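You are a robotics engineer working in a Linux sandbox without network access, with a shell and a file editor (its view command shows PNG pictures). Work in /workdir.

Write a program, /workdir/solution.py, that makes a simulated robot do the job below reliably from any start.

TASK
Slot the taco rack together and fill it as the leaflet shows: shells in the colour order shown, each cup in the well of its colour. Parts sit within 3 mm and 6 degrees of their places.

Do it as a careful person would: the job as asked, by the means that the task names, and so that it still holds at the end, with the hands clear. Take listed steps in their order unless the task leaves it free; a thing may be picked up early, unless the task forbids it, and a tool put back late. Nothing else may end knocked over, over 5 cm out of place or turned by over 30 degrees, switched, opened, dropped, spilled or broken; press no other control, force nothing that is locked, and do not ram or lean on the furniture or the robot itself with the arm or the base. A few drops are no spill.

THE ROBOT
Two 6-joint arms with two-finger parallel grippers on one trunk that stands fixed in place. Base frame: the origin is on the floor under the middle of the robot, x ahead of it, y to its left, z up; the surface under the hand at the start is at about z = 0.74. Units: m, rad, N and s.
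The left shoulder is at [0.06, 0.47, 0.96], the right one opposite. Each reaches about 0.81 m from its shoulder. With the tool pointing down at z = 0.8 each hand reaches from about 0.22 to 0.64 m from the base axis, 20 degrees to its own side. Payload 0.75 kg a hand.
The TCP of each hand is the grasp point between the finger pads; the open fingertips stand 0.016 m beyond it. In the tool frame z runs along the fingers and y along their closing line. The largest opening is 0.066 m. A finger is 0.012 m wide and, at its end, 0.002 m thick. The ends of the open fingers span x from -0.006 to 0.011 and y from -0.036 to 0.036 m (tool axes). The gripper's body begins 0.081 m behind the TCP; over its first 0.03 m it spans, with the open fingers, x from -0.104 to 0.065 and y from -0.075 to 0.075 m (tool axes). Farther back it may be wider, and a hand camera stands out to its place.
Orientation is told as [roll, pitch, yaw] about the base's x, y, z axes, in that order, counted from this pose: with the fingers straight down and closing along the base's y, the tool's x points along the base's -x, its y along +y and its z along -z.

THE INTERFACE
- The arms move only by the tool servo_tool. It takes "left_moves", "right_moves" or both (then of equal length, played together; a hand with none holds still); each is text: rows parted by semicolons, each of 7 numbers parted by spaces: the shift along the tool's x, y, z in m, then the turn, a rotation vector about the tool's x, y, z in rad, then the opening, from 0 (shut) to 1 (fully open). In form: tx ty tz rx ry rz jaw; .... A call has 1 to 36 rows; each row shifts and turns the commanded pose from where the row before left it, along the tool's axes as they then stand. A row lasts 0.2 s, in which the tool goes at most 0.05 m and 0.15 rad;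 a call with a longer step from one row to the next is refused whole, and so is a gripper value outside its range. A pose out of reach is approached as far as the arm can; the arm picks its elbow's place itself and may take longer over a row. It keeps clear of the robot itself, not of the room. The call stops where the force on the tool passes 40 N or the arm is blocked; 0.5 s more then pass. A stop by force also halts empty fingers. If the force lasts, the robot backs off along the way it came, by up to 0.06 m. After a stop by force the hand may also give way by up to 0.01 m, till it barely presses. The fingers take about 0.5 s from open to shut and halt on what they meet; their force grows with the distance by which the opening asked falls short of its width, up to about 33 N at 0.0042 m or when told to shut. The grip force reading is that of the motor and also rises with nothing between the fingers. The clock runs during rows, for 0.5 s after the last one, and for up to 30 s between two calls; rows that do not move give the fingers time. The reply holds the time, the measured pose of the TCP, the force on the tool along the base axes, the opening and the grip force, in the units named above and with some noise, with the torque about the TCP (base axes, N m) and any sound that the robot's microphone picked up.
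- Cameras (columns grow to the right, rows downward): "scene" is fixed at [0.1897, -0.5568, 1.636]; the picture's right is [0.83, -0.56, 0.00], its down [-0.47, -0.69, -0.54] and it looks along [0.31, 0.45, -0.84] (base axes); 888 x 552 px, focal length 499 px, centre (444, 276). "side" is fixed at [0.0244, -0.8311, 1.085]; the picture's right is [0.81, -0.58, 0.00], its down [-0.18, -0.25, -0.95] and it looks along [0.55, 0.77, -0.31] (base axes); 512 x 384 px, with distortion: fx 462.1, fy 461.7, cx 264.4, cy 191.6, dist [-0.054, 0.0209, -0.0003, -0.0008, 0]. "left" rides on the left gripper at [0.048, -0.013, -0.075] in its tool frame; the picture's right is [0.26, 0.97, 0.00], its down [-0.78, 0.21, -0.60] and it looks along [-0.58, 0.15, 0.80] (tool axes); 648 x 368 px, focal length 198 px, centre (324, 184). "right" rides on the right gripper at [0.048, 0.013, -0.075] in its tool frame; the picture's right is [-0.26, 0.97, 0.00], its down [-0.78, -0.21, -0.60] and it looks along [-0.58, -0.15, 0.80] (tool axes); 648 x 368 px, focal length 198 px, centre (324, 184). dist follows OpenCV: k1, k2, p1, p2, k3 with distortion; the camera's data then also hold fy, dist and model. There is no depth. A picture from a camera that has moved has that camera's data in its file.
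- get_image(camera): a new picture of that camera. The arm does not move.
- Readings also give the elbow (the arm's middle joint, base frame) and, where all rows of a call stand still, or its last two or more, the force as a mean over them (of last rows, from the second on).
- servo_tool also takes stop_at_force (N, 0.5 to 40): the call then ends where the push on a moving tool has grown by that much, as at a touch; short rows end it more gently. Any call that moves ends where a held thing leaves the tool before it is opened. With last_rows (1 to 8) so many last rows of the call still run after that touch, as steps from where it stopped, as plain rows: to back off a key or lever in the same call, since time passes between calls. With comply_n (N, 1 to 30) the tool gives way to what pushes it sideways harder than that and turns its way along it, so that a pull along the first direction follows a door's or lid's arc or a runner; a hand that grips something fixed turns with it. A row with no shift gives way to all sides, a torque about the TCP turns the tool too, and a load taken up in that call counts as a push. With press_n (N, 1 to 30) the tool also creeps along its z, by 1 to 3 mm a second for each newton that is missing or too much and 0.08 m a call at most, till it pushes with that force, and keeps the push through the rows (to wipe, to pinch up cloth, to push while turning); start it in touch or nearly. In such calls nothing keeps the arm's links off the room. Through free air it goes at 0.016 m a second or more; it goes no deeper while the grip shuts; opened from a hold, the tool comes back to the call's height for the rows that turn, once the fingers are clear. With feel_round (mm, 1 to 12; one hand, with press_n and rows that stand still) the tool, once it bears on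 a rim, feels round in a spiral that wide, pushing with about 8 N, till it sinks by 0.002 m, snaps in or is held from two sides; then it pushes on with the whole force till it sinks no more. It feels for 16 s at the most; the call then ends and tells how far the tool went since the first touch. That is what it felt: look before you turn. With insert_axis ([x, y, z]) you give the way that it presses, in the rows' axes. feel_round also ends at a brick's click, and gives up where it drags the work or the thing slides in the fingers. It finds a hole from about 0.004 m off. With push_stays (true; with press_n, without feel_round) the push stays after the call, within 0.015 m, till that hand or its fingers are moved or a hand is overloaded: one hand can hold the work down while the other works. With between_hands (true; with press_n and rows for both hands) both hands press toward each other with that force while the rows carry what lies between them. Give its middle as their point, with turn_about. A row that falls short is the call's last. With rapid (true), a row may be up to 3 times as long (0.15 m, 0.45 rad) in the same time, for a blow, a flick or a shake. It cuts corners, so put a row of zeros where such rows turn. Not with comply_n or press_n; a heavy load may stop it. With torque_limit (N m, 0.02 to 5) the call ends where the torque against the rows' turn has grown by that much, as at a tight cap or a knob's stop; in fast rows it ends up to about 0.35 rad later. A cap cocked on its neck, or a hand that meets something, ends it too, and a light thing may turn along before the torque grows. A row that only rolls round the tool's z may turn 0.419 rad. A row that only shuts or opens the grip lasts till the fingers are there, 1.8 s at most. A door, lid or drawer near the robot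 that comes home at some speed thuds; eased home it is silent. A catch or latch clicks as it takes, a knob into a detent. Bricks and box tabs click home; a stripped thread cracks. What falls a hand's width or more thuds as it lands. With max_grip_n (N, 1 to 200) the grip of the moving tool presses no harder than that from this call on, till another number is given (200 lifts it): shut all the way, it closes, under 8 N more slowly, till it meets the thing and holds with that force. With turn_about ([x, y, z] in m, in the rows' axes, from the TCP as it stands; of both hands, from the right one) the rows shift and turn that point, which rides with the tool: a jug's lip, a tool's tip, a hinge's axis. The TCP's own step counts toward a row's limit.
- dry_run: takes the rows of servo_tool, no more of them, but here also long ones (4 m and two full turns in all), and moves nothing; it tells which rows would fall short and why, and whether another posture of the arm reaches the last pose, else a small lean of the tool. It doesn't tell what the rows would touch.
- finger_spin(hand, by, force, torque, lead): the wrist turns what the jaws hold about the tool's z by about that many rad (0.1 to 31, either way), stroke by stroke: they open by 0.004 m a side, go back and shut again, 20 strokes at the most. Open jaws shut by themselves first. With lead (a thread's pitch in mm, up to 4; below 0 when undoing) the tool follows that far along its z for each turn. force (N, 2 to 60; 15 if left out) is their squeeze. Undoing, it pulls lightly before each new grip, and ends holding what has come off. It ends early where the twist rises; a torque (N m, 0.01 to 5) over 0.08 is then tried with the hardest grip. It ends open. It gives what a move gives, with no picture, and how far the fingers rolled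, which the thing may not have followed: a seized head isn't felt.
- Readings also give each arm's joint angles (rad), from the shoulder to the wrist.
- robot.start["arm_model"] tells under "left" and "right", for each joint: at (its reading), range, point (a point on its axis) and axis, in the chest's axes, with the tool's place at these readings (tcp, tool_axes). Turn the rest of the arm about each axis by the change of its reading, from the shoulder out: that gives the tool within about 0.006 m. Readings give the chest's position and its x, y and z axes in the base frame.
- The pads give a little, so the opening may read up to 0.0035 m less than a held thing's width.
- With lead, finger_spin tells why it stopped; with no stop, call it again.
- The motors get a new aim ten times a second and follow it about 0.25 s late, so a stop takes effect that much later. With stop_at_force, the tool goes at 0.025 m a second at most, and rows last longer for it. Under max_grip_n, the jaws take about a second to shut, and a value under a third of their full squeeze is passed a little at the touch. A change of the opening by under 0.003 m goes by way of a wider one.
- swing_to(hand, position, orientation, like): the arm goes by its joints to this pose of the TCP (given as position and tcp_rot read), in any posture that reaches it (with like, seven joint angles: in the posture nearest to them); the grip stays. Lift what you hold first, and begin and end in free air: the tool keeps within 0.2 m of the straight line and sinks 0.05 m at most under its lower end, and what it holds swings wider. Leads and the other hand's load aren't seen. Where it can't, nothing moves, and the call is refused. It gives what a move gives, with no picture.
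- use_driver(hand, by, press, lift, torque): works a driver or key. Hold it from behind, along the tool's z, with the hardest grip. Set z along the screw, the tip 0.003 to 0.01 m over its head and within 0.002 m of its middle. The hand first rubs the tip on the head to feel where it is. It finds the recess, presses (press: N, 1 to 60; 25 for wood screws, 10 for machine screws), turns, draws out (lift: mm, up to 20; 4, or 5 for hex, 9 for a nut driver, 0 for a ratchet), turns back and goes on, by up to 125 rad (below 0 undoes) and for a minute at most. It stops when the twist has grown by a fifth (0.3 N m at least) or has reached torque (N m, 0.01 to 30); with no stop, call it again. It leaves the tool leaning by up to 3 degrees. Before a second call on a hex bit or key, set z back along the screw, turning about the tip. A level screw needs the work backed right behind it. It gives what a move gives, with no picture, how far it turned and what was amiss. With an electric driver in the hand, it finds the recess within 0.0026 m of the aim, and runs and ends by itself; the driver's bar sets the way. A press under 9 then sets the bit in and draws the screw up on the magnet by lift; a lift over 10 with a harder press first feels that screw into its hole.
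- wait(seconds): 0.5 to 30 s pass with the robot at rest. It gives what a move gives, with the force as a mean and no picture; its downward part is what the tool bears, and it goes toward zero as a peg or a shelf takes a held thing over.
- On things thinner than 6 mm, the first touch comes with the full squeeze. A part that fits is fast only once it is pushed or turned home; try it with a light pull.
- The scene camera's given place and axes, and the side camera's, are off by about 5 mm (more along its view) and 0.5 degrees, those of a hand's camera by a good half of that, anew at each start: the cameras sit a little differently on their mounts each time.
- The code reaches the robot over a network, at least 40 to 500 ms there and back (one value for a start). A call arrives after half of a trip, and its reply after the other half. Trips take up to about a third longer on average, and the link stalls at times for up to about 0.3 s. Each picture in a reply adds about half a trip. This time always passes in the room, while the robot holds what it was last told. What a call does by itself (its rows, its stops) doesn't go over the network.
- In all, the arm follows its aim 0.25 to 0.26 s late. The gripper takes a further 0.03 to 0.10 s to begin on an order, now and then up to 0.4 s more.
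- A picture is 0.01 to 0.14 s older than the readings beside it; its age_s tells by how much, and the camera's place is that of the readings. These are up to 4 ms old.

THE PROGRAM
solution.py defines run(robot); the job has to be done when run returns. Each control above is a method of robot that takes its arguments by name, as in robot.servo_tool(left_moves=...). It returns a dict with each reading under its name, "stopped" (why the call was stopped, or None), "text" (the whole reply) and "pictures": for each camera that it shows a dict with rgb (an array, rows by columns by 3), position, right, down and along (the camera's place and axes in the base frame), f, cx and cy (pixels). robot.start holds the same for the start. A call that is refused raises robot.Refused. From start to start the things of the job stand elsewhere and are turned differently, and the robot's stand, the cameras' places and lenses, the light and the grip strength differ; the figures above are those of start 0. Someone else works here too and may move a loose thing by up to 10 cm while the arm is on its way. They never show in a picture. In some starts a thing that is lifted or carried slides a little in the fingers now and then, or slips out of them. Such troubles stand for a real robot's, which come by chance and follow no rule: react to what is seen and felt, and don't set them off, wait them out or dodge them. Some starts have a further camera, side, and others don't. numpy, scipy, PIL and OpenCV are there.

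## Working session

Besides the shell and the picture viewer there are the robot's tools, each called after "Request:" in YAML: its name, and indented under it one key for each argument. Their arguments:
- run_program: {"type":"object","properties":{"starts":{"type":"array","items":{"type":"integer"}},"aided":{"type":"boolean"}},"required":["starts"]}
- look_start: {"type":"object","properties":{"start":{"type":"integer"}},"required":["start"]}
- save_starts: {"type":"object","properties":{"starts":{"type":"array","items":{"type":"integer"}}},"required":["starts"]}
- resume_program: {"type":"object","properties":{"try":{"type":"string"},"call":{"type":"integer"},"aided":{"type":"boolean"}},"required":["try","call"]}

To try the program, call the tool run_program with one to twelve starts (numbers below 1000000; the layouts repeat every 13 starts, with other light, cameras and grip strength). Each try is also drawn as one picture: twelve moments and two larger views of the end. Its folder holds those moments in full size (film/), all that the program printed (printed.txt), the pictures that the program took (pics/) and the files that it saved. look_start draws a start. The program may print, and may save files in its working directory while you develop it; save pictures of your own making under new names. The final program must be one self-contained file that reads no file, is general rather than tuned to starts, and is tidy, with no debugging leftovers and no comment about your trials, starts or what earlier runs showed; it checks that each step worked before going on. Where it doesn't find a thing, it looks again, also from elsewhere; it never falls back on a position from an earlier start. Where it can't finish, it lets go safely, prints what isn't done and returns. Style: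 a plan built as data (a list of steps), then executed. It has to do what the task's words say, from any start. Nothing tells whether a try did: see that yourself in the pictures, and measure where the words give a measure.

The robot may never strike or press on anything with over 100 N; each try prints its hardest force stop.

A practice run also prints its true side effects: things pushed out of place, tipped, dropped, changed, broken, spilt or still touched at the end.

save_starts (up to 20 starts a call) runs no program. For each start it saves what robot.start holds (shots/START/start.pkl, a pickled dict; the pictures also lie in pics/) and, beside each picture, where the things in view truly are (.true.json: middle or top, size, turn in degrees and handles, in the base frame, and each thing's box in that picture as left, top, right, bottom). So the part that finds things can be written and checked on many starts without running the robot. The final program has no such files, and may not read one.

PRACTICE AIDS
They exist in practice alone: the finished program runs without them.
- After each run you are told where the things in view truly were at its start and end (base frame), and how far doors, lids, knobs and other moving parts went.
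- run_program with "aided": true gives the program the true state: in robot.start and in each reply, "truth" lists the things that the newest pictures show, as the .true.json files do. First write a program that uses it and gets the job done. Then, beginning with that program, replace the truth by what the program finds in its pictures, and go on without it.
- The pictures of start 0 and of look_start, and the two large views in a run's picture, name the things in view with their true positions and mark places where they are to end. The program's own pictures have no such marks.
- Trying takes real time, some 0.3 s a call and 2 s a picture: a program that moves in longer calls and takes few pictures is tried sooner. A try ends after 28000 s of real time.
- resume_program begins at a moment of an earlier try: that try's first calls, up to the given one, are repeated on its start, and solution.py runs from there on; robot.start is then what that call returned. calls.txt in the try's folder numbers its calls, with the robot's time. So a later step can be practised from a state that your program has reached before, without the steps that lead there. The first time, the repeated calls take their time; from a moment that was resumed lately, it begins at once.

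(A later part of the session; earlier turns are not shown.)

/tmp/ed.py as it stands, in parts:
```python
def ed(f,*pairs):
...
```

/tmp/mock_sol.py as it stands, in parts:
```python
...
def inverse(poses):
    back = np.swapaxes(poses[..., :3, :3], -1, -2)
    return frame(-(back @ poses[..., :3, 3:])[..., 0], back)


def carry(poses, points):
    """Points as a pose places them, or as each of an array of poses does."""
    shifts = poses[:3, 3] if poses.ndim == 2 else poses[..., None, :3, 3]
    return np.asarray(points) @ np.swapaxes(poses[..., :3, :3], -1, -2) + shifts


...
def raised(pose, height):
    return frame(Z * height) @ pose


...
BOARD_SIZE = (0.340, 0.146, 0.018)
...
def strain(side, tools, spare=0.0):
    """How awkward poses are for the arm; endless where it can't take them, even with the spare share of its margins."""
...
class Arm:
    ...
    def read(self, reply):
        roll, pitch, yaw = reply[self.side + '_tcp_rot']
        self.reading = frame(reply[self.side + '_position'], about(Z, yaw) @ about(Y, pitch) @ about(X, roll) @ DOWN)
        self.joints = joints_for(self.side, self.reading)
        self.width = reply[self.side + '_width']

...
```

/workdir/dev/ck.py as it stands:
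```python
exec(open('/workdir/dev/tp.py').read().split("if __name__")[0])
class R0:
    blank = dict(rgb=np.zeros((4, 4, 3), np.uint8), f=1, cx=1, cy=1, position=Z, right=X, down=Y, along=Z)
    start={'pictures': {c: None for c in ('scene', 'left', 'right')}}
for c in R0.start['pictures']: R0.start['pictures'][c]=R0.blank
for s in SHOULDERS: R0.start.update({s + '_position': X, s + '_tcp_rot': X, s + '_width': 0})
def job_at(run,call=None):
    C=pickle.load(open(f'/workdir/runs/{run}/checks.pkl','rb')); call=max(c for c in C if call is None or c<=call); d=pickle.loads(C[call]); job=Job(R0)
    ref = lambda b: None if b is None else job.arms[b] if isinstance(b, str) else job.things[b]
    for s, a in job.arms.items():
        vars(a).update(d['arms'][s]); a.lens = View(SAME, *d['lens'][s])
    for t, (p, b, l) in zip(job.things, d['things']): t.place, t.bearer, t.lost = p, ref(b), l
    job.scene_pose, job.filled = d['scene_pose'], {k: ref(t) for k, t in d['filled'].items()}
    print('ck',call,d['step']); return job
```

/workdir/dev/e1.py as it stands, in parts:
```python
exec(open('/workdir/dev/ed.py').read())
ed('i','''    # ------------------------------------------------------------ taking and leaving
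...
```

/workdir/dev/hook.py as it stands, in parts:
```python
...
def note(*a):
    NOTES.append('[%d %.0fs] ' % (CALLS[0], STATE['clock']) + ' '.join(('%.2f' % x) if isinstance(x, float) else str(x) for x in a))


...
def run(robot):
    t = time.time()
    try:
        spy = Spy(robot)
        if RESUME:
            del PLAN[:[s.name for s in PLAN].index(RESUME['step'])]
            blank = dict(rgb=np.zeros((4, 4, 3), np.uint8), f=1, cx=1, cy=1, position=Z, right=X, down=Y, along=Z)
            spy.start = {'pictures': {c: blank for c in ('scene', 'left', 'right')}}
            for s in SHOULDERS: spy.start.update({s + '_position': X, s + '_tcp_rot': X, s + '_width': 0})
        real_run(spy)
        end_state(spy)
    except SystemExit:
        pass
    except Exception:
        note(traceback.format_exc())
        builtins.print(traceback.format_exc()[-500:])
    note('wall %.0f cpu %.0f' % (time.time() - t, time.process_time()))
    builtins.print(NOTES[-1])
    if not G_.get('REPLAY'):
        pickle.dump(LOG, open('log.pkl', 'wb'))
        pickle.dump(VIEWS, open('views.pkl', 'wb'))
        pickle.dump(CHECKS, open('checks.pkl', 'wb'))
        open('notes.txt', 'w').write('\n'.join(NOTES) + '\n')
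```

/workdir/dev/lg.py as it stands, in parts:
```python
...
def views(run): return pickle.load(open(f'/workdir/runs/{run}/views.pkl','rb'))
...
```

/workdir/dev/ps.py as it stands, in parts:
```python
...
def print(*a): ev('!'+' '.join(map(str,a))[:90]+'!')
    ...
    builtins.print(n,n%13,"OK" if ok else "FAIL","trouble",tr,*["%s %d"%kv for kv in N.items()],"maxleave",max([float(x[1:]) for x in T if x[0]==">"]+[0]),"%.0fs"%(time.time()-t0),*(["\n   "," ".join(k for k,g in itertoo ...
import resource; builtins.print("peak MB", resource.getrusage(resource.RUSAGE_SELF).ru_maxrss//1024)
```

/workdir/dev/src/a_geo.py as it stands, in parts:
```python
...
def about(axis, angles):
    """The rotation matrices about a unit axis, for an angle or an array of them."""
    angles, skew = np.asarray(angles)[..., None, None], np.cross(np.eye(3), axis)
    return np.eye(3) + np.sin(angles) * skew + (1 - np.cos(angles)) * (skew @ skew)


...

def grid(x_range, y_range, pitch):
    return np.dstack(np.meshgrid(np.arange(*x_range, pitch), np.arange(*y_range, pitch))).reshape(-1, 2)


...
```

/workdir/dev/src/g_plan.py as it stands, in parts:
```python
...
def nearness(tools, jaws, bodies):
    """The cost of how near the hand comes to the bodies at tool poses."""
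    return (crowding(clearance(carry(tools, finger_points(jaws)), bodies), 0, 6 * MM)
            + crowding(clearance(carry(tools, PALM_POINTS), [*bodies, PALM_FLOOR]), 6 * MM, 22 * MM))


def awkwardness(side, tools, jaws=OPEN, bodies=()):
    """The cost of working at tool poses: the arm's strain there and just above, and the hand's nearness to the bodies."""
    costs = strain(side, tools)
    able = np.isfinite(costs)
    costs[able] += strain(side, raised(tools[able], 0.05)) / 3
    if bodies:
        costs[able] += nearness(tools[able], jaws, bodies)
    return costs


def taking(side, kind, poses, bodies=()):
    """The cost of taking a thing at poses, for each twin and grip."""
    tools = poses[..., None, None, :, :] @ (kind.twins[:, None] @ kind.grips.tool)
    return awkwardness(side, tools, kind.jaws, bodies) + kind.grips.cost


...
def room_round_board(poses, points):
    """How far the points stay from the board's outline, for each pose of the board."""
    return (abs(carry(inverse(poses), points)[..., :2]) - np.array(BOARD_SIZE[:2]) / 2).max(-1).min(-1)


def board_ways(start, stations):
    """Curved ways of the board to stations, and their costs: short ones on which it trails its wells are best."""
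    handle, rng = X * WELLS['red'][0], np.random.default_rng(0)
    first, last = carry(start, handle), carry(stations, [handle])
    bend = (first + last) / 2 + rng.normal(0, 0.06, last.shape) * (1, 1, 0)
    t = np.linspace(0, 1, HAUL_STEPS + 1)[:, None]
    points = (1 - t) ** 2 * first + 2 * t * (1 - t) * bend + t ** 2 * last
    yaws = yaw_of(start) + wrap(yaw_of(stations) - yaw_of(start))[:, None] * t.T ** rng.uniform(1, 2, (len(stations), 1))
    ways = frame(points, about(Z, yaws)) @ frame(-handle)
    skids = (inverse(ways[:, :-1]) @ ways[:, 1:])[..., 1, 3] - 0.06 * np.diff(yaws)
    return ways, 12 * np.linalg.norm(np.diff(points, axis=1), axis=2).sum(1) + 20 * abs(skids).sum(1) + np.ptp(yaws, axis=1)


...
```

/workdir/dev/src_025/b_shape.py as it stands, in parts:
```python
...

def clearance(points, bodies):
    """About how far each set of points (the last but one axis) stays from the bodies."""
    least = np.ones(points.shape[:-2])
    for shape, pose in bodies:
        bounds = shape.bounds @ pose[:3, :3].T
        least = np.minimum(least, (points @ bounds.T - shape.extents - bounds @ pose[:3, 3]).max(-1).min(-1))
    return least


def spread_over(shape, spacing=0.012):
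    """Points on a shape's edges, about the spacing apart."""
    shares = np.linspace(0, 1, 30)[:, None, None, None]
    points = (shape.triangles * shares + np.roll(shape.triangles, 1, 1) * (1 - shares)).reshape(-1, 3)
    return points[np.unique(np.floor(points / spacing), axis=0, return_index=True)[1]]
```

```bash
cd /workdir/dev; export OMP_NUM_THREADS=1 OPENBLAS_NUM_THREADS=1; cp -r src src_031; grep -n "clearance(" src/*.py | cut -c1-170; cat > /tmp/e.py <<'EOF'
exec(open('/workdir/dev/ed.py').read())
ed('a', '''def grid(x_range''', '''def batches(items, size):
    return [items[first:first + size] for first in range(0, len(items), size)]


def grid(x_range''')
ed('b', ('def clearance(points, bodies):', 'def spread_over'), '''def clearance(points, bodies, ample=0.05):
    """About how far each set of points (the last but one axis) stays from the bodies, up to an ample distance."""
    sets = points.reshape(-1, *points.shape[-2:])
    low, high = np.swapaxes(sets, 1, 2).copy().min(2), np.swapaxes(sets, 1, 2).copy().max(2)
    least = np.full(len(sets), ample)
    for shape, pose in bodies:
        bounds = shape.bounds @ pose[:3, :3].T
        extents = (shape.extents + bounds @ pose[:3, 3])[:, None]
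        at_least = (np.maximum(bounds, 0) @ low.T + np.minimum(bounds, 0) @ high.T - extents).max(0)
        for batch in batches(np.flatnonzero(at_least < least), 40):
            rooms = (bounds @ sets[batch].reshape(-1, 3).T - extents).max(0)
            least[batch] = np.minimum(least[batch], rooms.reshape(len(batch), -1).min(1))
    return least.reshape(points.shape[:-2])


''')
ed('g', ('''    costs = strain(side, tools)
    able''', 'def taking'), '''    every = tools.reshape(-1, 4, 4)
    costs = np.zeros(len(every))
    for batch in batches(np.arange(len(every)), 3000):
        costs[batch] = strain(side, every[batch])
        able = batch[np.isfinite(costs[batch])]
        costs[able] += strain(side, raised(every[able], 0.05)) / 3
        if bodies:
            costs[able] += nearness(every[able], jaws, bodies)
    return costs.reshape(tools.shape[:-2])


''')
EOF
cat ed.py; python /tmp/e.py; sed -n '/^def clearance/,/^def spread_over/p' src/b_shape.py; sed -n '/^def awkwardness/,/^def leaving/p' src/g_plan.py
```

```text
src/b_shape.py:108:def clearance(points, bodies):
src/g_plan.py:18:    return (crowding(clearance(carry(tools, finger_points(jaws)), bodies), 0, 6 * MM)
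src/g_plan.py:19:            + crowding(clearance(carry(tools, PALM_POINTS), [*bodies, PALM_FLOOR]), 6 * MM, 22 * MM))
src/g_plan.py:101:            cost += crowding(clearance(carry(after, kind.points), bodies[len(FURNITURE):]), 3 * MM, 0.025)
src/g_plan.py:245:                and clearance(carry(np.array([ends[0]] + middle), points), bodies).min() > margin):
src/h_bench.py:58:        rooms = clearance(carry(np.array(poses), points), other.bodies)
src/h_bench.py:95:        costs[able] += crowding(clearance(carry(tools[able], hand_points(OPEN)), bodies), 0.025, 0.045)
src/h_bench.py:146:        return clearance(core, known) > 0 and in_vain < 2
src/i_job.py:134:        return poses[clearance(carry(poses, thing.kind.points), [*self.bodies(thing), *reserved]) > 0.035]
src/i_job.py:181:                if other.bearer is None and other is not thing and clearance(carry(other.pose, other.kind.points), [around]) < 0]
def ed(f,*pairs):
    p='/workdir/dev/'+(f if '/' in f or f.endswith('.py') else 'src/'+{'a':'a_geo','b':'b_shape','c':'c_kit','d':'d_vision','e':'e_arm','f':'f_things','g':'g_plan','h':'h_bench','i':'i_job'}[f]+'.py')
    s=open(p).read()
    for a,b in zip(pairs[::2],pairs[1::2]):
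        if isinstance(a,tuple):
            assert s.count(a[0])==1,(f,a[0],s.count(a[0])); i=s.index(a[0]); j=s.index(a[1],i+1) if a[1] else len(s); s=s[:i]+b+s[j:]
        else:
            assert s.count(a)==1,(f,a,s.count(a)); s=s.replace(a,b)
    open(p,'w').write(s)
def clearance(points, bodies, ample=0.05):
    """About how far each set of points (the last but one axis) stays from the bodies, up to an ample distance."""
    sets = points.reshape(-1, *points.shape[-2:])
    low, high = np.swapaxes(sets, 1, 2).copy().min(2), np.swapaxes(sets, 1, 2).copy().max(2)
    least = np.full(len(sets), ample)
    for shape, pose in bodies:
        bounds = shape.bounds @ pose[:3, :3].T
        extents = (shape.extents + bounds @ pose[:3, 3])[:, None]
        at_least = (np.maximum(bounds, 0) @ low.T + np.minimum(bounds, 0) @ high.T - extents).max(0)
        for batch in batches(np.flatnonzero(at_least < least), 40):
            rooms = (bounds @ sets[batch].reshape(-1, 3).T - extents).max(0)
            least[batch] = np.minimum(least[batch], rooms.reshape(len(batch), -1).min(1))
    return least.reshape(points.shape[:-2])


def spread_over(shape, spacing=0.012):
def awkwardness(side, tools, jaws=OPEN, bodies=()):
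    """The cost of working at tool poses: the arm's strain there and just above, and the hand's nearness to the bodies."""
    every = tools.reshape(-1, 4, 4)
    costs = np.zeros(len(every))
    for batch in batches(np.arange(len(every)), 3000):
        costs[batch] = strain(side, every[batch])
        able = batch[np.isfinite(costs[batch])]
        costs[able] += strain(side, raised(every[able], 0.05)) / 3
        if bodies:
            costs[able] += nearness(every[able], jaws, bodies)
    return costs.reshape(tools.shape[:-2])


def taking(side, kind, poses, bodies=()):
    """The cost of taking a thing at poses, for each twin and grip."""
    tools = poses[..., None, None, :, :] @ (kind.twins[:, None] @ kind.grips.tool)
    return awkwardness(side, tools, kind.jaws, bodies) + kind.grips.cost


def leaving(side, kind, poses, bodies=(), neighbours=()):
```

```bash
cd /workdir/dev; export OMP_NUM_THREADS=1 OPENBLAS_NUM_THREADS=1; cat > /tmp/e.py <<'EOF'
exec(open('/workdir/dev/ed.py').read())
ed('b', '''    low, high = np.swapaxes(sets, 1, 2).copy().min(2), np.swapaxes(sets, 1, 2).copy().max(2)
    least = np.full(len(sets), ample)
''', '''    coordinates = np.swapaxes(sets, 1, 2).copy()
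    low, high, least = coordinates.min(2), coordinates.max(2), np.full(len(sets), ample)
''')
EOF
python /tmp/e.py; python ps.py 0 146 | tail -2 & python -m cProfile -o /tmp/prof ps.py 0 145 | tail -2; wait; python - <<'EOF'
import pstats
pstats.Stats('/tmp/prof').sort_stats('tottime').print_stats(14)
pstats.Stats('/tmp/prof').sort_stats('cumtime').print_stats(28)
EOF
```

```text
145 2 OK trouble 0 lift 4 tug 0 haul 2 worst 3 maxleave 2.0 27s
peak MB 540
146 3 OK trouble 0 lift 5 tug 2 haul 2 worst 8 maxleave 1.0 27s
peak MB 533
Wed Dec 23 19:36:48 2026    /tmp/prof

         4839753 function calls (4822830 primitive calls) in 28.114 seconds

   Ordered by: internal time
   List reduced from 2697 to 14 due to restriction <14>

   ncalls  tottime  percall  cumtime  percall filename:lineno(function)
    52686    8.719    0.000    8.719    0.000 {method 'reduce' of 'numpy.ufunc' objects}
     1390    5.514    0.004    5.522    0.004 /workdir/dev/src/a_geo.py:54(carry)
     2008    1.960    0.001    1.960    0.001 {built-in method builtins.abs}
       72    1.676    0.023   16.788    0.233 /workdir/dev/src/g_plan.py:127(room_round_board)
     1142    1.410    0.001    2.106    0.002 /workdir/dev/src/b_shape.py:108(clearance)
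     8177    1.034    0.000    3.398    0.000 /workdir/dev/src/e_arm.py:38(joints_for)
    30275    1.031    0.000    2.754    0.000 /workdir/dev/src/a_geo.py:23(about)
    13748    0.372    0.000    0.480    0.000 /workdir/dev/src/a_geo.py:125(crowding)
      588    0.372    0.001    6.895    0.012 /workdir/dev/src/g_plan.py:22(awkwardness)
     6351    0.368    0.000    4.389    0.001 /workdir/dev/src/e_arm.py:48(strain)
    16539    0.322    0.000    0.322    0.000 /workdir/dev/src/e_arm.py:34(wrist_of)


Wed Dec 23 19:36:48 2026    /tmp/prof

         4839753 function calls (4822830 primitive calls) in 28.114 seconds

   Ordered by: cumulative time
   List reduced from 2697 to 28 due to restriction <28>

   ncalls  tottime  percall  cumtime  percall filename:lineno(function)
    524/1    0.011    0.000   28.116   28.116 {built-in method builtins.exec}
        1    0.000    0.000   28.116   28.116 ps.py:1(<module>)
        1    0.000    0.000   26.598   26.598 /workdir/dev/src/i_job.py:409(run)
       15    0.000    0.000   26.585    1.772 /workdir/dev/src/i_job.py:396(carry_out)
        2    0.000    0.000   24.773   12.387 /workdir/dev/src/i_job.py:227(bring_board)
        4    0.000    0.000   24.773    6.193 /workdir/dev/src/i_job.py:215(haul)
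        4    0.008    0.002   24.056    6.014 /workdir/dev/src/g_plan.py:186(plan_haul)
       72    1.676    0.023   16.788    0.233 /workdir/dev/src/g_plan.py:127(room_round_board)
    52686    8.719    0.000    8.719    0.000 {method 'reduce' of 'numpy.ufunc' objects}
    21578    0.017    0.000    7.942    0.000 {method 'max' of 'numpy.ndarray' objects}
        4    0.008    0.002    7.705    1.926 /workdir/dev/src/g_plan.py:167(best_stations)
      588    0.372    0.001    6.895    0.012 /workdir/dev/src/g_plan.py:22(awkwardness)
       12    0.017    0.001    6.380    0.532 /workdir/dev/src/g_plan.py:109(building_effort)
      148    0.231    0.002    6.353    0.043 /workdir/dev/src/g_plan.py:41(leaving)
     1390    5.514    0.004    5.522    0.004 /workdir/dev/src/a_geo.py:54(carry)
     6351    0.368    0.000    4.389    0.001 /workdir/dev/src/e_arm.py:48(strain)
     8177    1.034    0.000    3.398    0.000 /workdir/dev/src/e_arm.py:38(joints_for)
    30275    1.031    0.000    2.754    0.000 /workdir/dev/src/a_geo.py:23(about)
      511    0.007    0.000    2.452    0.005 /workdir/dev/src/g_plan.py:16(nearness)
     1142    1.410    0.001    2.106    0.002 /workdir/dev/src/b_shape.py:108(clearance)
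     2008    1.960    0.001    1.960    0.001 {built-in method builtins.abs}
       10    0.000    0.000    1.753    0.175 /workdir/dev/src/i_job.py:337(install)
       26    0.000    0.000    1.283    0.049 /workdir/dev/src/h_bench.py:61(travel)
      165    0.019    0.000    1.173    0.007 /workdir/dev/src/e_arm.py:195(follow)
       16    0.000    0.000    1.041    0.065 ps.py:35(g)
```

```bash
cd /workdir/dev; export OMP_NUM_THREADS=1 OPENBLAS_NUM_THREADS=1; cat > /tmp/e.py <<'EOF'
exec(open('/workdir/dev/ed.py').read())
ed('g', ('''    return (abs(carry(inverse(poses), points)''', 'def board_ways'), '''    views, points = inverse(poses).reshape(-1, 4, 4), np.c_[points, np.ones(len(points))].T
    rooms = np.zeros(len(views))
    for batch in batches(np.arange(len(views)), 300):
        rooms[batch] = np.maximum(*(abs(views[batch, axis] @ points) - BOARD_SIZE[axis] / 2 for axis in (0, 1))).min(1)
    return rooms.reshape(poses.shape[:-2])


''')
ed('a', '''    angles, skew = np.asarray(angles)[..., None, None], np.cross(np.eye(3), axis)
''', '''    angles, (x, y, z) = np.asarray(angles)[..., None, None], axis
    skew = np.array([(0, -z, y), (z, 0, -x), (-y, x, 0)])
''')
EOF
python /tmp/e.py; python - <<'EOF'
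import numpy as np
a=np.array([.3,.5,.7]); x,y,z=a
print(np.cross(np.eye(3),a), np.array([(0, -z, y), (z, 0, -x), (-y, x, 0)]))
EOF
python ps.py 0 0 1 2 3 4 5 6 & python ps.py 0 7 8 9 10 11 12 ; wait
```

```text
[[ 0.  -0.7  0.5]
 [ 0.7  0.  -0.3]
 [-0.5  0.3  0. ]] [[ 0.  -0.7  0.5]
 [ 0.7  0.  -0.3]
 [-0.5  0.3  0. ]]
7 7 OK trouble 0 lift 5 tug 0 haul 2 worst 2 maxleave 0.0 10s
0 0 OK trouble 0 lift 5 tug 2 haul 2 worst 8 maxleave 3.0 11s
8 8 OK trouble 0 lift 5 tug 1 haul 2 worst 7 maxleave 2.0 10s
1 1 OK trouble 0 lift 6 tug 0 haul 2 worst 2 maxleave 1.0 11s
9 9 OK trouble 0 lift 5 tug 0 haul 3 worst 3 maxleave 2.0 14s
2 2 OK trouble 0 lift 5 tug 0 haul 2 worst 3 maxleave 1.0 13s
10 10 OK trouble 0 lift 5 tug 0 haul 2 worst 6 maxleave 0.0 10s
3 3 OK trouble 0 lift 6 tug 2 haul 2 worst 9 maxleave 0.0 12s
4 4 OK trouble 0 lift 6 tug 0 haul 2 worst 3 maxleave 1.0 11s
11 11 OK trouble 0 lift 7 tug 0 haul 2 worst 5 maxleave 1.0 16s
5 5 OK trouble 0 lift 5 tug 2 haul 2 worst 7 maxleave 2.0 10s
12 12 OK trouble 0 lift 4 tug 0 haul 2 worst 3 maxleave 1.0 11s
peak MB 186
6 6 OK trouble 0 lift 5 tug 2 haul 2 worst 5 maxleave 2.0 11s
peak MB 160
```

```bash
cd /workdir/dev; export OMP_NUM_THREADS=1 OPENBLAS_NUM_THREADS=1; python - <<'EOF'
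exec(open('/workdir/dev/ed.py').read())
ed('hook.py', "note('wall %.0f cpu %.0f' % (time.time() - t, time.process_time()))", "import resource\n    note('wall %.0f cpu %.0f MB %d' % (time.time() - t, time.process_time(), resource.getrusage(0).ru_maxrss // 1024))")
EOF
cat build.sh; ./build.sh; timeout 560 python mock.py 3 2>&1 | tail -8
```

```text
#!/bin/bash
cd /workdir/dev
if [ "$1" = final ]; then cat src/*.py > ../solution.py; else cat src/*.py hook.py "$@" > ../solution.py; fi
python -m py_compile ../solution.py && wc -l ../solution.py; rm -rf ../__pycache__
2317 ../solution.py
== mock 3
The taco rack is built and filled.
END -- -- -- -- 0,0,0 0,0,0 0,0,0 0,0,0 0,0,0 0,0,0
[479 853s] wall 199 cpu 200 MB 327
pictures 196
```

Request:
run_program:
  starts: [143,144,146,147,148,149,150,151,152,153,155,156]
  aided: true

```text
start 143: the program ran to its end; ended at 1155 s after 621 calls; force stops 0; side effects: none; picture: runs/032_start143/film.png
truly, at the start (base frame, m): taco board middle [0.577, -0.037, 0.749], turned -100.0 degrees; cross foot middle [0.532, 0.226, 0.767], turned -101.0 degrees; notched rail middle [0.545, 0.294, 0.768], turned -11.0 degrees; cross foot middle [0.525, 0.191, 0.767], turned -101.0 degrees; notched rail middle [0.539, 0.26, 0.768], turned -11.0 degrees; taco shell middle [0.74, -0.412, 0.771], turned 66.0 degrees; taco shell middle [0.711, -0.298, 0.771], turned -123.0 degrees; taco shell middle [0.464, -0.314, 0.771], turned 74.0 degrees; taco shell middle [0.547, -0.44, 0.771], turned 125.0 degrees; guacamole cup middle [0.349, -0.451, 0.76], turned -95.0 degrees; salsa cup middle [0.358, -0.17, 0.76], turned -60.0 degrees; slotted holder middle [0.535, 0.243, 0.751], turned -101.0 degrees; turntable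 middle [0.525, -0.615, 0.759], turned -90.0 degrees
truly, at the end (base frame, m): taco board middle [0.361, -0.078, 0.749], turned -100.0 degrees; cross foot middle [0.348, -0.152, 0.772], turned -100.0 degrees; notched rail middle [0.397, -0.046, 0.78], turned -100.0 degrees; cross foot middle [0.387, 0.07, 0.772], turned -100.0 degrees; notched rail middle [0.338, -0.036, 0.78], turned -100.0 degrees; taco shell middle [0.363, -0.066, 0.803], turned 81.0 degrees; taco shell middle [0.356, -0.115, 0.803], turned 81.0 degrees; taco shell middle [0.379, 0.034, 0.803], turned 80.0 degrees; taco shell middle [0.369, -0.016, 0.803], turned -100.0 degrees; guacamole cup middle [0.306, -0.198, 0.771], turned -59.0 degrees; salsa cup middle [0.374, -0.21, 0.771], turned 7.0 degrees; slotted holder middle [0.535, 0.244, 0.751], turned -101.0 degrees; turntable middle [0.525, -0.615, 0.759], turned -90.0 degrees; crank middle [0.38, 0.768, 0.795], turned -90.0 degrees
set in the outer cross foot: the cross foot does not sit well
set in the red cup: the red cup has been moved
The taco rack is built and filled.
END -1,0,0t4 -2,0,0t3 -1,0,0 -2,-1,0 -2,-2,1! -1,0,1 -1,-3,1! -2,2,1 -1,1,2 -1,2,2
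[621 1155s] wall 1908 cpu 217 MB 416

start 144: the program ran to its end; ended at 541 s after 185 calls; force stops 0; side effects: none; picture: runs/032_start144/film.png
truly, at the start (base frame, m): taco board middle [0.622, -0.109, 0.749], turned -90.0 degrees; cross foot middle [0.571, 0.163, 0.767], turned -95.0 degrees; notched rail middle [0.577, 0.233, 0.768], turned -5.0 degrees; cross foot middle [0.568, 0.128, 0.767], turned -95.0 degrees; notched rail middle [0.574, 0.198, 0.768], turned -5.0 degrees; taco shell middle [0.678, -0.427, 0.771], turned 87.0 degrees; taco shell middle [0.433, -0.491, 0.771], turned -112.0 degrees; taco shell middle [0.292, -0.117, 0.771], turned -160.0 degrees; taco shell middle [0.41, -0.331, 0.771], turned -169.0 degrees; guacamole cup middle [0.572, -0.34, 0.76], turned -62.0 degrees; salsa cup middle [0.467, 0.027, 0.76], turned -112.0 degrees; slotted holder middle [0.572, 0.181, 0.751], turned -95.0 degrees
truly, at the end (base frame, m): taco board middle [0.325, 0.022, 0.749], turned -89.0 degrees; cross foot middle [0.571, 0.163, 0.767], turned -95.0 degrees; notched rail middle [0.577, 0.233, 0.768], turned -5.0 degrees; cross foot middle [0.568, 0.128, 0.767], turned -95.0 degrees; notched rail middle [0.574, 0.198, 0.768], turned -5.0 degrees; taco shell middle [0.678, -0.427, 0.771], turned 87.0 degrees; taco shell middle [0.433, -0.491, 0.771], turned -112.0 degrees; taco shell middle [0.304, 0.258, 0.771], turned -74.0 degrees; taco shell middle [0.489, -0.387, 0.771], turned 31.0 degrees; guacamole cup middle [0.572, -0.34, 0.76], turned -62.0 degrees; salsa cup middle [0.478, 0.306, 0.76], turned -35.0 degrees; crank middle [0.38, 0.718, 0.795], turned -90.0 degrees; crank holder middle [0.36,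 0.745, 0.786], turned -90.0 degrees
calibrate on the board: the views of the board disagree
set in the outer cross foot: the holder is not where it was
set in the outer cross foot: the holder is not where it was
set in the outer cross foot: the holder is not where it was
set in the outer cross foot: the holder is not where it was
set in the outer cross foot: the holder is not where it was
set in the outer cross foot: the holder is not where it was
Not done: set in the outer cross foot; set in the inner cross foot; set in the first rail; set in the second rail; slide the board to where the rack can be filled; set in a yellow shell in bay 1; set in a yellow shell in bay 3; set in a purple shell in bay 2; set in a purple shell in bay 4; set in the red cup; set in the green cup; look the rack over; take the hands away
END -- -- -- -- -- -- -- -- -- --
[185 540s] wall 854 cpu 148 MB 299

start 146: the program ran to its end; ended at 600 s after 171 calls; force stops 0; side effects: none; picture: runs/032_start146/film.png
truly, at the start (base frame, m): taco board middle [0.593, -0.04, 0.749], turned -99.0 degrees; cross foot middle [0.534, 0.221, 0.767], turned -65.0 degrees; notched rail middle [0.505, 0.284, 0.768], turned 25.0 degrees; cross foot middle [0.549, 0.189, 0.767], turned -65.0 degrees; notched rail middle [0.519, 0.252, 0.768], turned 25.0 degrees; taco shell middle [0.789, -0.425, 0.771], turned 135.0 degrees; taco shell middle [0.733, -0.286, 0.771], turned -83.0 degrees; taco shell middle [0.535, -0.291, 0.771], turned -86.0 degrees; taco shell middle [0.428, -0.403, 0.771], turned 66.0 degrees; guacamole cup middle [0.363, -0.121, 0.76], turned -16.0 degrees; salsa cup middle [0.416, 0.005, 0.76], turned 52.0 degrees; slotted holder middle [0.527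, 0.237, 0.751], turned -65.0 degrees; carousel foot middle [0.505, -0.86, 0.779], turned -90.0 degrees; turntable middle [0.525, -0.615, 0.759], turned -90.0 degrees; salsa pot middle [0.445, -1.0, 0.766], turned 0.0 degrees
truly, at the end (base frame, m): taco board middle [0.378, -0.011, 0.749], turned -110.0 degrees; cross foot middle [0.534, 0.221, 0.767], turned -65.0 degrees; notched rail middle [0.505, 0.284, 0.768], turned 25.0 degrees; cross foot middle [0.549, 0.189, 0.767], turned -65.0 degrees; notched rail middle [0.519, 0.252, 0.768], turned 25.0 degrees; taco shell middle [0.789, -0.425, 0.771], turned 135.0 degrees; taco shell middle [0.733, -0.286, 0.771], turned -83.0 degrees; taco shell middle [0.535, -0.291, 0.771], turned -86.0 degrees; taco shell middle [0.428, -0.403, 0.771], turned 66.0 degrees; guacamole cup middle [0.358, -0.299, 0.76], turned 89.0 degrees; salsa cup middle [0.246, 0.008, 0.76], turned -53.0 degrees; slotted holder middle [0.527, 0.237, 0.751], turned -65.0 degrees; turntable middle [0.525, -0.615, 0.759], turned -90.0 degrees
set in the outer cross foot: the holder is not where it was
set in the outer cross foot: the holder is not where it was
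set in the outer cross foot: the holder is not where it was
set in the outer cross foot: the holder is not where it was
set in the outer cross foot: the holder has been moved
set in the outer cross foot: the holder is not where it was
Not done: set in the outer cross foot; set in the inner cross foot; set in the first rail; set in the second rail; slide the board to where the rack can be filled; set in a yellow shell in bay 1; set in a yellow shell in bay 3; set in a purple shell in bay 2; set in a purple shell in bay 4; set in the red cup; set in the green cup; look the rack over; take the hands away
END -- -- -- -- -- -- -- -- -- --
[171 599s] wall 1014 cpu 239 MB 285

start 147: the program ran to its end; ended at 1311 s after 722 calls; force stops 0; side effects: none; picture: runs/032_start147/film.png
truly, at the start (base frame, m): taco board middle [0.594, -0.055, 0.749], turned 85.0 degrees; cross foot middle [0.457, 0.241, 0.767], turned -110.0 degrees; notched rail middle [0.481, 0.307, 0.768], turned -20.0 degrees; cross foot middle [0.446, 0.208, 0.767], turned -110.0 degrees; notched rail middle [0.469, 0.274, 0.768], turned -20.0 degrees; taco shell middle [0.401, -0.274, 0.771], turned -179.0 degrees; taco shell middle [0.645, -0.378, 0.771], turned -108.0 degrees; taco shell middle [0.328, -0.058, 0.771], turned -169.0 degrees; taco shell middle [0.599, -0.285, 0.771], turned -86.0 degrees; guacamole cup middle [0.442, 0.106, 0.76], turned 164.0 degrees; salsa cup middle [0.439, -0.103, 0.76], turned -33.0 degrees; slotted holder middle [0.463, 0.258, 0.751], turned -110.0 degrees; turntable middle [0.525, -0.615, 0.759], turned -90.0 degrees
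truly, at the end (base frame, m): taco board middle [0.364, -0.074, 0.749], turned 56.0 degrees; cross foot middle [0.407, -0.01, 0.772], turned -124.0 degrees; notched rail middle [0.318, -0.087, 0.78], turned 55.0 degrees; cross foot middle [0.279, -0.197, 0.772], turned -124.0 degrees; notched rail middle [0.368, -0.121, 0.78], turned 55.0 degrees; taco shell middle [0.3, -0.166, 0.803], turned -125.0 degrees; taco shell middle [0.385, -0.041, 0.803], turned 56.0 degrees; taco shell middle [0.358, -0.084, 0.803], turned -125.0 degrees; taco shell middle [0.328, -0.123, 0.803], turned -124.0 degrees; guacamole cup middle [0.465, 0.011, 0.771], turned 72.0 degrees; salsa cup middle [0.407, 0.051, 0.771], turned 67.0 degrees; slotted holder middle [0.463, 0.259, 0.751], turned -110.0 degrees; turntable middle [0.525, -0.615, 0.759], turned -90.0 degrees; crank middle [0.38, 0.768, 0.795], turned -90.0 degrees
slide the board to where the rack can be built: the left arm stopped: stopped in row 7 (left hand): the held thing left the tool; the commanded pose is now the measured one
set in a yellow shell in bay 1: the yellow shell would not go in
The taco rack is built and filled.
END -1,2,0 0,0,0 -1,1,0 -1,0,0 -1,2,1 -1,-1,1 0,2,1 0,1,1 -1,-1,2 -2,-1,2
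[722 1311s] wall 2061 cpu 237 MB 443

start 148: the program ran to its end; ended at 1248 s after 646 calls; force stops 0; side effects: none; picture: runs/032_start148/film.png
truly, at the start (base frame, m): taco board middle [0.543, -0.087, 0.749], turned -77.0 degrees; cross foot middle [0.551, 0.184, 0.767], turned -89.0 degrees; notched rail middle [0.55, 0.254, 0.768], turned 1.0 degrees; cross foot middle [0.552, 0.149, 0.767], turned -89.0 degrees; notched rail middle [0.551, 0.219, 0.768], turned 1.0 degrees; taco shell middle [0.688, -0.524, 0.771], turned 176.0 degrees; taco shell middle [0.728, -0.364, 0.771], turned -96.0 degrees; taco shell middle [0.578, -0.451, 0.771], turned -109.0 degrees; taco shell middle [0.394, -0.393, 0.771], turned 38.0 degrees; guacamole cup middle [0.332, -0.16, 0.76], turned -108.0 degrees; salsa cup middle [0.353, -0.068, 0.76], turned -55.0 degrees; slotted holder middle [0.551, 0.202, 0.751], turned -89.0 degrees; turntable middle [0.525, -0.665, 0.759], turned -90.0 degrees; carousel foot middle [0.505, -0.91, 0.779], turned -90.0 degrees; salsa pot middle [0.445, -1.05, 0.766], turned 0.0 degrees
truly, at the end (base frame, m): taco board middle [0.465, -0.121, 0.749], turned -55.0 degrees; cross foot middle [0.379, 0.001, 0.772], turned -55.0 degrees; notched rail middle [0.468, -0.074, 0.78], turned -55.0 degrees; cross foot middle [0.508, -0.184, 0.772], turned -55.0 degrees; notched rail middle [0.419, -0.108, 0.78], turned -55.0 degrees; taco shell middle [0.459, -0.112, 0.803], turned 125.0 degrees; taco shell middle [0.488, -0.153, 0.803], turned -55.0 degrees; taco shell middle [0.403, -0.029, 0.803], turned -55.0 degrees; taco shell middle [0.43, -0.071, 0.803], turned 125.0 degrees; guacamole cup middle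 [0.51, -0.246, 0.771], turned 177.0 degrees; salsa cup middle [0.567, -0.206, 0.771], turned 11.0 degrees
set in a yellow shell in bay 3: the fingers met something on the way to the yellow shell
set in a yellow shell in bay 3: the fingers met something on the way to the yellow shell
set in the green cup: the green cup does not sit well
The taco rack is built and filled.
END 0,0,0 -1,-1,0 -1,0,0 -1,-1,0 0,2,1 0,0,1 0,0,1 0,0,1 0,0,2 0,0,2
[646 1248s] wall 1964 cpu 211 MB 462

start 149: the program ran to its end; ended at 1020 s after 538 calls; force stops 0; side effects: none; picture: runs/032_start149/film.png
truly, at the start (base frame, m): taco board middle [0.527, -0.012, 0.749], turned -89.0 degrees; cross foot middle [0.553, 0.345, 0.767], turned -90.0 degrees; notched rail middle [0.552, 0.415, 0.768], turned 0.0 degrees; cross foot middle [0.553, 0.31, 0.767], turned -90.0 degrees; notched rail middle [0.552, 0.38, 0.768], turned 0.0 degrees; taco shell middle [0.54, -0.362, 0.771], turned 83.0 degrees; taco shell middle [0.714, -0.289, 0.771], turned 3.0 degrees; taco shell middle [0.516, -0.245, 0.771], turned -91.0 degrees; taco shell middle [0.326, -0.121, 0.771], turned 71.0 degrees; guacamole cup middle [0.365, 0.043, 0.76], turned 114.0 degrees; salsa cup middle [0.396, 0.277, 0.76], turned 75.0 degrees; slotted holder middle [0.553, 0.362, 0.751], turned -90.0 degrees
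truly, at the end (base frame, m): taco board middle [0.403, -0.025, 0.749], turned 153.0 degrees; cross foot middle [0.334, 0.01, 0.772], turned 153.0 degrees; notched rail middle [0.421, -0.068, 0.78], turned 153.0 degrees; cross foot middle [0.536, -0.092, 0.772], turned 153.0 degrees; notched rail middle [0.449, -0.014, 0.78], turned 153.0 degrees; taco shell middle [0.415, -0.028, 0.803], turned 153.0 degrees; taco shell middle [0.714, -0.289, 0.771], turned 3.0 degrees; taco shell middle [0.501, -0.076, 0.803], turned -27.0 degrees; taco shell middle [0.459, -0.052, 0.803], turned 153.0 degrees; guacamole cup middle [0.238, 0.158, 0.76], turned 130.0 degrees; salsa cup middle [0.396, 0.277, 0.76], turned 75.0 degrees; turntable middle [0.525, -0.515, 0.759], turned -90.0 degrees; slotted holder middle [0.552, 0.363, 0.751], turned -90.0 degrees
slide the board to where the rack can be built: the green cup has been moved
set in the second rail: the notched rail does not sit well
set in a purple shell in bay 4: no arm can get at the purple shell
set in a purple shell in bay 4: no arm can get at the purple shell
set in a purple shell in bay 4: no arm can get at the purple shell
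set in a purple shell in bay 4: no arm can get at the purple shell
set in a purple shell in bay 4: no arm can get at the purple shell
set in a purple shell in bay 4: no arm can get at the purple shell
Not done: set in a purple shell in bay 4; set in the red cup; set in the green cup; look the rack over; take the hands away
END 0,-1,0 0,0,0 0,0,0 0,0,0 1,1,1 -1,-3,1! -1,-1,1 -- -- --
[538 1019s] wall 1743 cpu 216 MB 364

start 150: the program ran to its end; ended at 1262 s after 668 calls; force stops 0; side effects: none; picture: runs/032_start150/film.png
truly, at the start (base frame, m): taco board middle [0.43, 0.017, 0.749], turned 6.0 degrees; cross foot middle [0.433, 0.231, 0.767], turned -78.0 degrees; notched rail middle [0.418, 0.299, 0.768], turned 12.0 degrees; cross foot middle [0.44, 0.196, 0.767], turned -78.0 degrees; notched rail middle [0.425, 0.265, 0.768], turned 12.0 degrees; taco shell middle [0.628, -0.449, 0.771], turned 63.0 degrees; taco shell middle [0.673, -0.29, 0.771], turned 87.0 degrees; taco shell middle [0.502, -0.281, 0.771], turned 92.0 degrees; taco shell middle [0.426, -0.408, 0.771], turned -123.0 degrees; guacamole cup middle [0.497, -0.199, 0.76], turned -17.0 degrees; salsa cup middle [0.339, -0.226, 0.76], turned 157.0 degrees; slotted holder middle [0.429, 0.248, 0.751], turned -78.0 degrees
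truly, at the end (base frame, m): taco board middle [0.339, -0.133, 0.749], turned 75.0 degrees; cross foot middle [0.358, -0.059, 0.772], turned -105.0 degrees; notched rail middle [0.3, -0.16, 0.78], turned 75.0 degrees; cross foot middle [0.301, -0.278, 0.772], turned -105.0 degrees; notched rail middle [0.358, -0.176, 0.78], turned 75.0 degrees; taco shell middle [0.336, -0.143, 0.803], turned 75.0 degrees; taco shell middle [0.35, -0.096, 0.803], turned -104.0 degrees; taco shell middle [0.309, -0.242, 0.803], turned 75.0 degrees; taco shell middle [0.323, -0.191, 0.803], turned -104.0 degrees; guacamole cup middle [0.405, -0.018, 0.771], turned 74.0 degrees; salsa cup middle [0.337, -0.001, 0.771], turned -7.0 degrees; slotted holder middle [0.428, 0.251, 0.751], turned -77.0 degrees; turntable middle [0.525, -0.615, 0.759], turned -90.0 degrees
set in a yellow shell in bay 3: the yellow shell would not go in
The taco rack is built and filled.
END -1,-1,0 -1,1,0 -1,1,0 0,0,0 -2,1,1 1,0,1 1,0,1 0,-1,1 -2,1,2 0,1,2
[668 1262s] wall 2101 cpu 233 MB 501

start 151: the program ran to its end; ended at 1046 s after 544 calls; force stops 0; side effects: none; picture: runs/032_start151/film.png
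truly, at the start (base frame, m): taco board middle [0.583, -0.089, 0.749], turned -98.0 degrees; cross foot middle [0.518, 0.205, 0.767], turned -58.0 degrees; notched rail middle [0.481, 0.265, 0.768], turned 32.0 degrees; cross foot middle [0.536, 0.176, 0.767], turned -58.0 degrees; notched rail middle [0.499, 0.235, 0.768], turned 32.0 degrees; taco shell middle [0.671, -0.513, 0.771], turned 10.0 degrees; taco shell middle [0.669, -0.351, 0.771], turned 87.0 degrees; taco shell middle [0.475, -0.349, 0.771], turned -93.0 degrees; taco shell middle [0.318, -0.392, 0.771], turned 15.0 degrees; guacamole cup middle [0.415, -0.26, 0.76], turned 62.0 degrees; salsa cup middle [0.384, -0.04, 0.76], turned 123.0 degrees; slotted holder middle [0.509, 0.22, 0.751], turned -58.0 degrees
truly, at the end (base frame, m): taco board middle [0.441, -0.098, 0.749], turned -39.0 degrees; cross foot middle [0.325, -0.004, 0.772], turned 141.0 degrees; notched rail middle [0.431, -0.052, 0.78], turned -39.0 degrees; cross foot middle [0.5, -0.148, 0.772], turned 141.0 degrees; notched rail middle [0.394, -0.1, 0.78], turned -39.0 degrees; taco shell middle [0.433, -0.09, 0.803], turned 141.0 degrees; taco shell middle [0.469, -0.124, 0.803], turned 141.0 degrees; taco shell middle [0.354, -0.029, 0.803], turned -38.0 degrees; taco shell middle [0.393, -0.06, 0.803], turned -38.0 degrees; guacamole cup middle [0.518, -0.207, 0.771], turned 68.0 degrees; salsa cup middle [0.562, -0.153, 0.771], turned 95.0 degrees; crank middle [0.38, 0.718, 0.795], turned -90.0 degrees; slotted holder middle [0.506, 0.223, 0.751], turned -59.0 degrees; crank holder middle [0.36, 0.745, 0.786], turned -90.0 degrees
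set in the first rail: the notched rail does not sit well
set in a yellow shell in bay 1: the yellow shell does not sit well
set in the red cup: the right arm stopped: stopped in row 7 (right hand): the held thing left the tool; the commanded pose is now the measured one
The taco rack is built and filled.
END 0,0,0 0,-2,0 1,-1,0 -1,-1,0 0,-1,1 0,1,1 0,-1,1 -1,-3,1 0,-2,2 0,-1,2
[544 1046s] wall 1761 cpu 207 MB 337

start 152: the program ran to its end; ended at 1186 s after 606 calls; force stops 0; side effects: none; picture: runs/032_start152/film.png
truly, at the start (base frame, m): taco board middle [0.59, -0.06, 0.749], turned -82.0 degrees; cross foot middle [0.504, 0.257, 0.767], turned -107.0 degrees; notched rail middle [0.524, 0.324, 0.768], turned -17.0 degrees; cross foot middle [0.494, 0.223, 0.767], turned -107.0 degrees; notched rail middle [0.514, 0.29, 0.768], turned -17.0 degrees; taco shell middle [0.702, -0.399, 0.771], turned -67.0 degrees; taco shell middle [0.626, -0.293, 0.771], turned -94.0 degrees; taco shell middle [0.317, -0.073, 0.771], turned 7.0 degrees; taco shell middle [0.454, -0.424, 0.771], turned 71.0 degrees; guacamole cup middle [0.436, -0.245, 0.76], turned 70.0 degrees; salsa cup middle [0.435, 0.127, 0.76], turned 74.0 degrees; slotted holder middle [0.509, 0.273, 0.751], turned -107.0 degrees
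truly, at the end (base frame, m): taco board middle [0.353, -0.069, 0.749], turned 62.0 degrees; cross foot middle [0.389, -0.001, 0.772], turned -118.0 degrees; notched rail middle [0.309, -0.086, 0.78], turned 62.0 degrees; cross foot middle [0.282, -0.2, 0.772], turned -118.0 degrees; notched rail middle [0.362, -0.115, 0.78], turned 62.0 degrees; taco shell middle [0.349, -0.078, 0.803], turned -119.0 degrees; taco shell middle [0.371, -0.036, 0.803], turned 62.0 degrees; taco shell middle [0.302, -0.166, 0.803], turned 62.0 degrees; taco shell middle [0.323, -0.123, 0.803], turned 62.0 degrees; guacamole cup middle [0.444, 0.027, 0.771], turned -139.0 degrees; salsa cup middle [0.383, 0.06, 0.771], turned -85.0 degrees; slotted holder middle [0.509, 0.274, 0.751], turned -106.0 degrees; turntable middle [0.525, -0.615, 0.759], turned -90.0 degrees; crank middle [0.38, 0.768, 0.795], turned -90.0 degrees
set in the green cup: the left arm cannot reach there
set in the green cup: the left arm stopped: stopped in row 7 (left hand): the held thing left the tool; the commanded pose is now the measured one
The taco rack is built and filled.
END 0,1,0 0,0,0 0,1,0 0,0,0 1,-1,1 1,-1,1 -1,1,1 -1,0,1 -1,-1,2 -1,0,2
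[606 1186s] wall 1954 cpu 217 MB 390

start 153: the program ran to its end; ended at 1345 s after 720 calls; force stops 0; side effects: none; picture: runs/032_start153/film.png
truly, at the start (base frame, m): taco board middle [0.548, -0.047, 0.749], turned -92.0 degrees; cross foot middle [0.439, 0.242, 0.767], turned -63.0 degrees; notched rail middle [0.407, 0.305, 0.768], turned 27.0 degrees; cross foot middle [0.455, 0.211, 0.767], turned -63.0 degrees; notched rail middle [0.423, 0.274, 0.768], turned 27.0 degrees; taco shell middle [0.589, -0.429, 0.771], turned -169.0 degrees; taco shell middle [0.684, -0.307, 0.771], turned 89.0 degrees; taco shell middle [0.349, -0.391, 0.771], turned -169.0 degrees; taco shell middle [0.348, -0.198, 0.771], turned 68.0 degrees; guacamole cup middle [0.446, -0.34, 0.76], turned 2.0 degrees; salsa cup middle [0.395, -0.007, 0.76], turned -53.0 degrees; slotted holder middle [0.431, 0.258, 0.751], turned -63.0 degrees
truly, at the end (base frame, m): taco board middle [0.385, -0.05, 0.749], turned 135.0 degrees; cross foot middle [0.33, 0.004, 0.772], turned 135.0 degrees; notched rail middle [0.39, -0.097, 0.78], turned -44.0 degrees; cross foot middle [0.492, -0.154, 0.772], turned 135.0 degrees; notched rail middle [0.433, -0.054, 0.78], turned -44.0 degrees; taco shell middle [0.464, -0.128, 0.803], turned 135.0 degrees; taco shell middle [0.358, -0.021, 0.803], turned 135.0 degrees; taco shell middle [0.392, -0.059, 0.803], turned 135.0 degrees; taco shell middle [0.428, -0.094, 0.803], turned 136.0 degrees; guacamole cup middle [0.319, 0.066, 0.771], turned -73.0 degrees; salsa cup middle [0.27, 0.016, 0.771], turned -62.0 degrees; slotted holder middle [0.426, 0.266, 0.751], turned -62.0 degrees; turntable middle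 [0.525, -0.615, 0.759], turned -90.0 degrees
set in the first rail: the notched rail does not sit well
set in the first rail: the notched rail would not go in
The taco rack is built and filled.
END 0,-2,0 0,1,0 -1,-1,0 -1,-1,0 0,-1,1 0,1,1 -1,1,1 1,-1,1 -1,0,2 0,0,2
[720 1345s] wall 2192 cpu 242 MB 480

start 155: the program ran to its end; ended at 1180 s after 471 calls; force stops 0; side effects: none; picture: runs/032_start155/film.png
truly, at the start (base frame, m): taco board middle [0.6, -0.078, 0.749], turned -86.0 degrees; cross foot middle [0.531, 0.207, 0.767], turned -57.0 degrees; notched rail middle [0.493, 0.266, 0.768], turned 33.0 degrees; cross foot middle [0.549, 0.178, 0.767], turned -57.0 degrees; notched rail middle [0.512, 0.237, 0.768], turned 33.0 degrees; taco shell middle [0.62, -0.465, 0.771], turned -107.0 degrees; taco shell middle [0.655, -0.338, 0.771], turned 48.0 degrees; taco shell middle [0.359, -0.293, 0.771], turned 93.0 degrees; taco shell middle [0.502, -0.341, 0.771], turned -171.0 degrees; guacamole cup middle [0.402, -0.155, 0.76], turned -116.0 degrees; salsa cup middle [0.451, -0.018, 0.76], turned 68.0 degrees; slotted holder middle [0.521, 0.222, 0.751], turned -57.0 degrees
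truly, at the end (base frame, m): taco board middle [0.392, -0.13, 0.749], turned 172.0 degrees; cross foot middle [0.54, -0.149, 0.772], turned 172.0 degrees; notched rail middle [0.424, -0.165, 0.78], turned 173.0 degrees; cross foot middle [0.315, -0.12, 0.772], turned 172.0 degrees; notched rail middle [0.432, -0.104, 0.78], turned 173.0 degrees; taco shell middle [0.402, -0.13, 0.803], turned -8.0 degrees; taco shell middle [0.655, -0.338, 0.771], turned 48.0 degrees; taco shell middle [0.503, -0.145, 0.803], turned 172.0 degrees; taco shell middle [0.453, -0.144, 0.803], turned 173.0 degrees; guacamole cup middle [0.246, -0.242, 0.76], turned 2.0 degrees; salsa cup middle [0.248, 0.031, 0.76], turned -172.0 degrees; slotted holder middle [0.519, 0.225, 0.751], turned -57.0 degrees; turntable middle [0.525, -0.615, 0.759], turned -90.0 degrees; crank middle [0.38, 0.768, 0.795], turned -90.0 degrees
slide the board to where the rack can be built: the green cup has been moved
set in a yellow shell in bay 1: the yellow shell does not sit well
set in a purple shell in bay 2: the purple shell does not sit well
set in a purple shell in bay 2: no arm can get at the purple shell
set in a purple shell in bay 2: no arm can get at the purple shell
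set in a purple shell in bay 2: no arm can get at the purple shell
set in a purple shell in bay 2: no arm can get at the purple shell
set in a purple shell in bay 2: no arm can get at the purple shell
Not done: set in a purple shell in bay 2; set in a purple shell in bay 4; set in the red cup; set in the green cup; look the rack over; take the hands away
END 0,-2,0 1,1,0 0,-1,0 -1,0,0 -1,-1,1 1,-1,1 -1,5,1! -- -- --
[471 1180s] wall 1720 cpu 181 MB 343

start 156: the program ran to its end; ended at 1371 s after 696 calls; force stops 0; side effects: none; picture: runs/032_start156/film.png
truly, at the start (base frame, m): taco board middle [0.577, -0.037, 0.749], turned -100.0 degrees; cross foot middle [0.532, 0.226, 0.767], turned -101.0 degrees; notched rail middle [0.545, 0.294, 0.768], turned -11.0 degrees; cross foot middle [0.525, 0.191, 0.767], turned -101.0 degrees; notched rail middle [0.539, 0.26, 0.768], turned -11.0 degrees; taco shell middle [0.74, -0.412, 0.771], turned 66.0 degrees; taco shell middle [0.711, -0.298, 0.771], turned -123.0 degrees; taco shell middle [0.464, -0.314, 0.771], turned 74.0 degrees; taco shell middle [0.547, -0.44, 0.771], turned 125.0 degrees; guacamole cup middle [0.349, -0.451, 0.76], turned -95.0 degrees; salsa cup middle [0.358, -0.17, 0.76], turned -60.0 degrees; slotted holder middle [0.535, 0.243, 0.751], turned -101.0 degrees
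truly, at the end (base frame, m): taco board middle [0.373, -0.07, 0.749], turned -98.0 degrees; cross foot middle [0.362, -0.145, 0.772], turned -97.0 degrees; notched rail middle [0.408, -0.037, 0.78], turned -98.0 degrees; cross foot middle [0.393, 0.079, 0.772], turned -97.0 degrees; notched rail middle [0.348, -0.029, 0.78], turned -98.0 degrees; taco shell middle [0.376, -0.059, 0.803], turned 82.0 degrees; taco shell middle [0.367, -0.107, 0.803], turned -97.0 degrees; taco shell middle [0.386, 0.043, 0.803], turned 83.0 degrees; taco shell middle [0.382, -0.01, 0.803], turned -97.0 degrees; guacamole cup middle [0.321, -0.192, 0.771], turned -42.0 degrees; salsa cup middle [0.391, -0.201, 0.771], turned 5.0 degrees; slotted holder middle [0.535, 0.245, 0.751], turned -101.0 degrees; turntable middle [0.525, -0.615, 0.759], turned -90.0 degrees; crank middle [0.38, 0.768, 0.795], turned -90.0 degrees
set in a purple shell in bay 4: the fingers met something on the way to the purple shell
set in the red cup: the red cup would not go in
set in the green cup: the green cup does not sit well
The taco rack is built and filled.
END -1,-1,0 -1,0,0 -1,0,0 -2,0,0 -3,-3,1! 0,1,1 0,1,1 -2,-1,1 -1,1,2 0,0,2
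[696 1371s] wall 2165 cpu 240 MB 495
```

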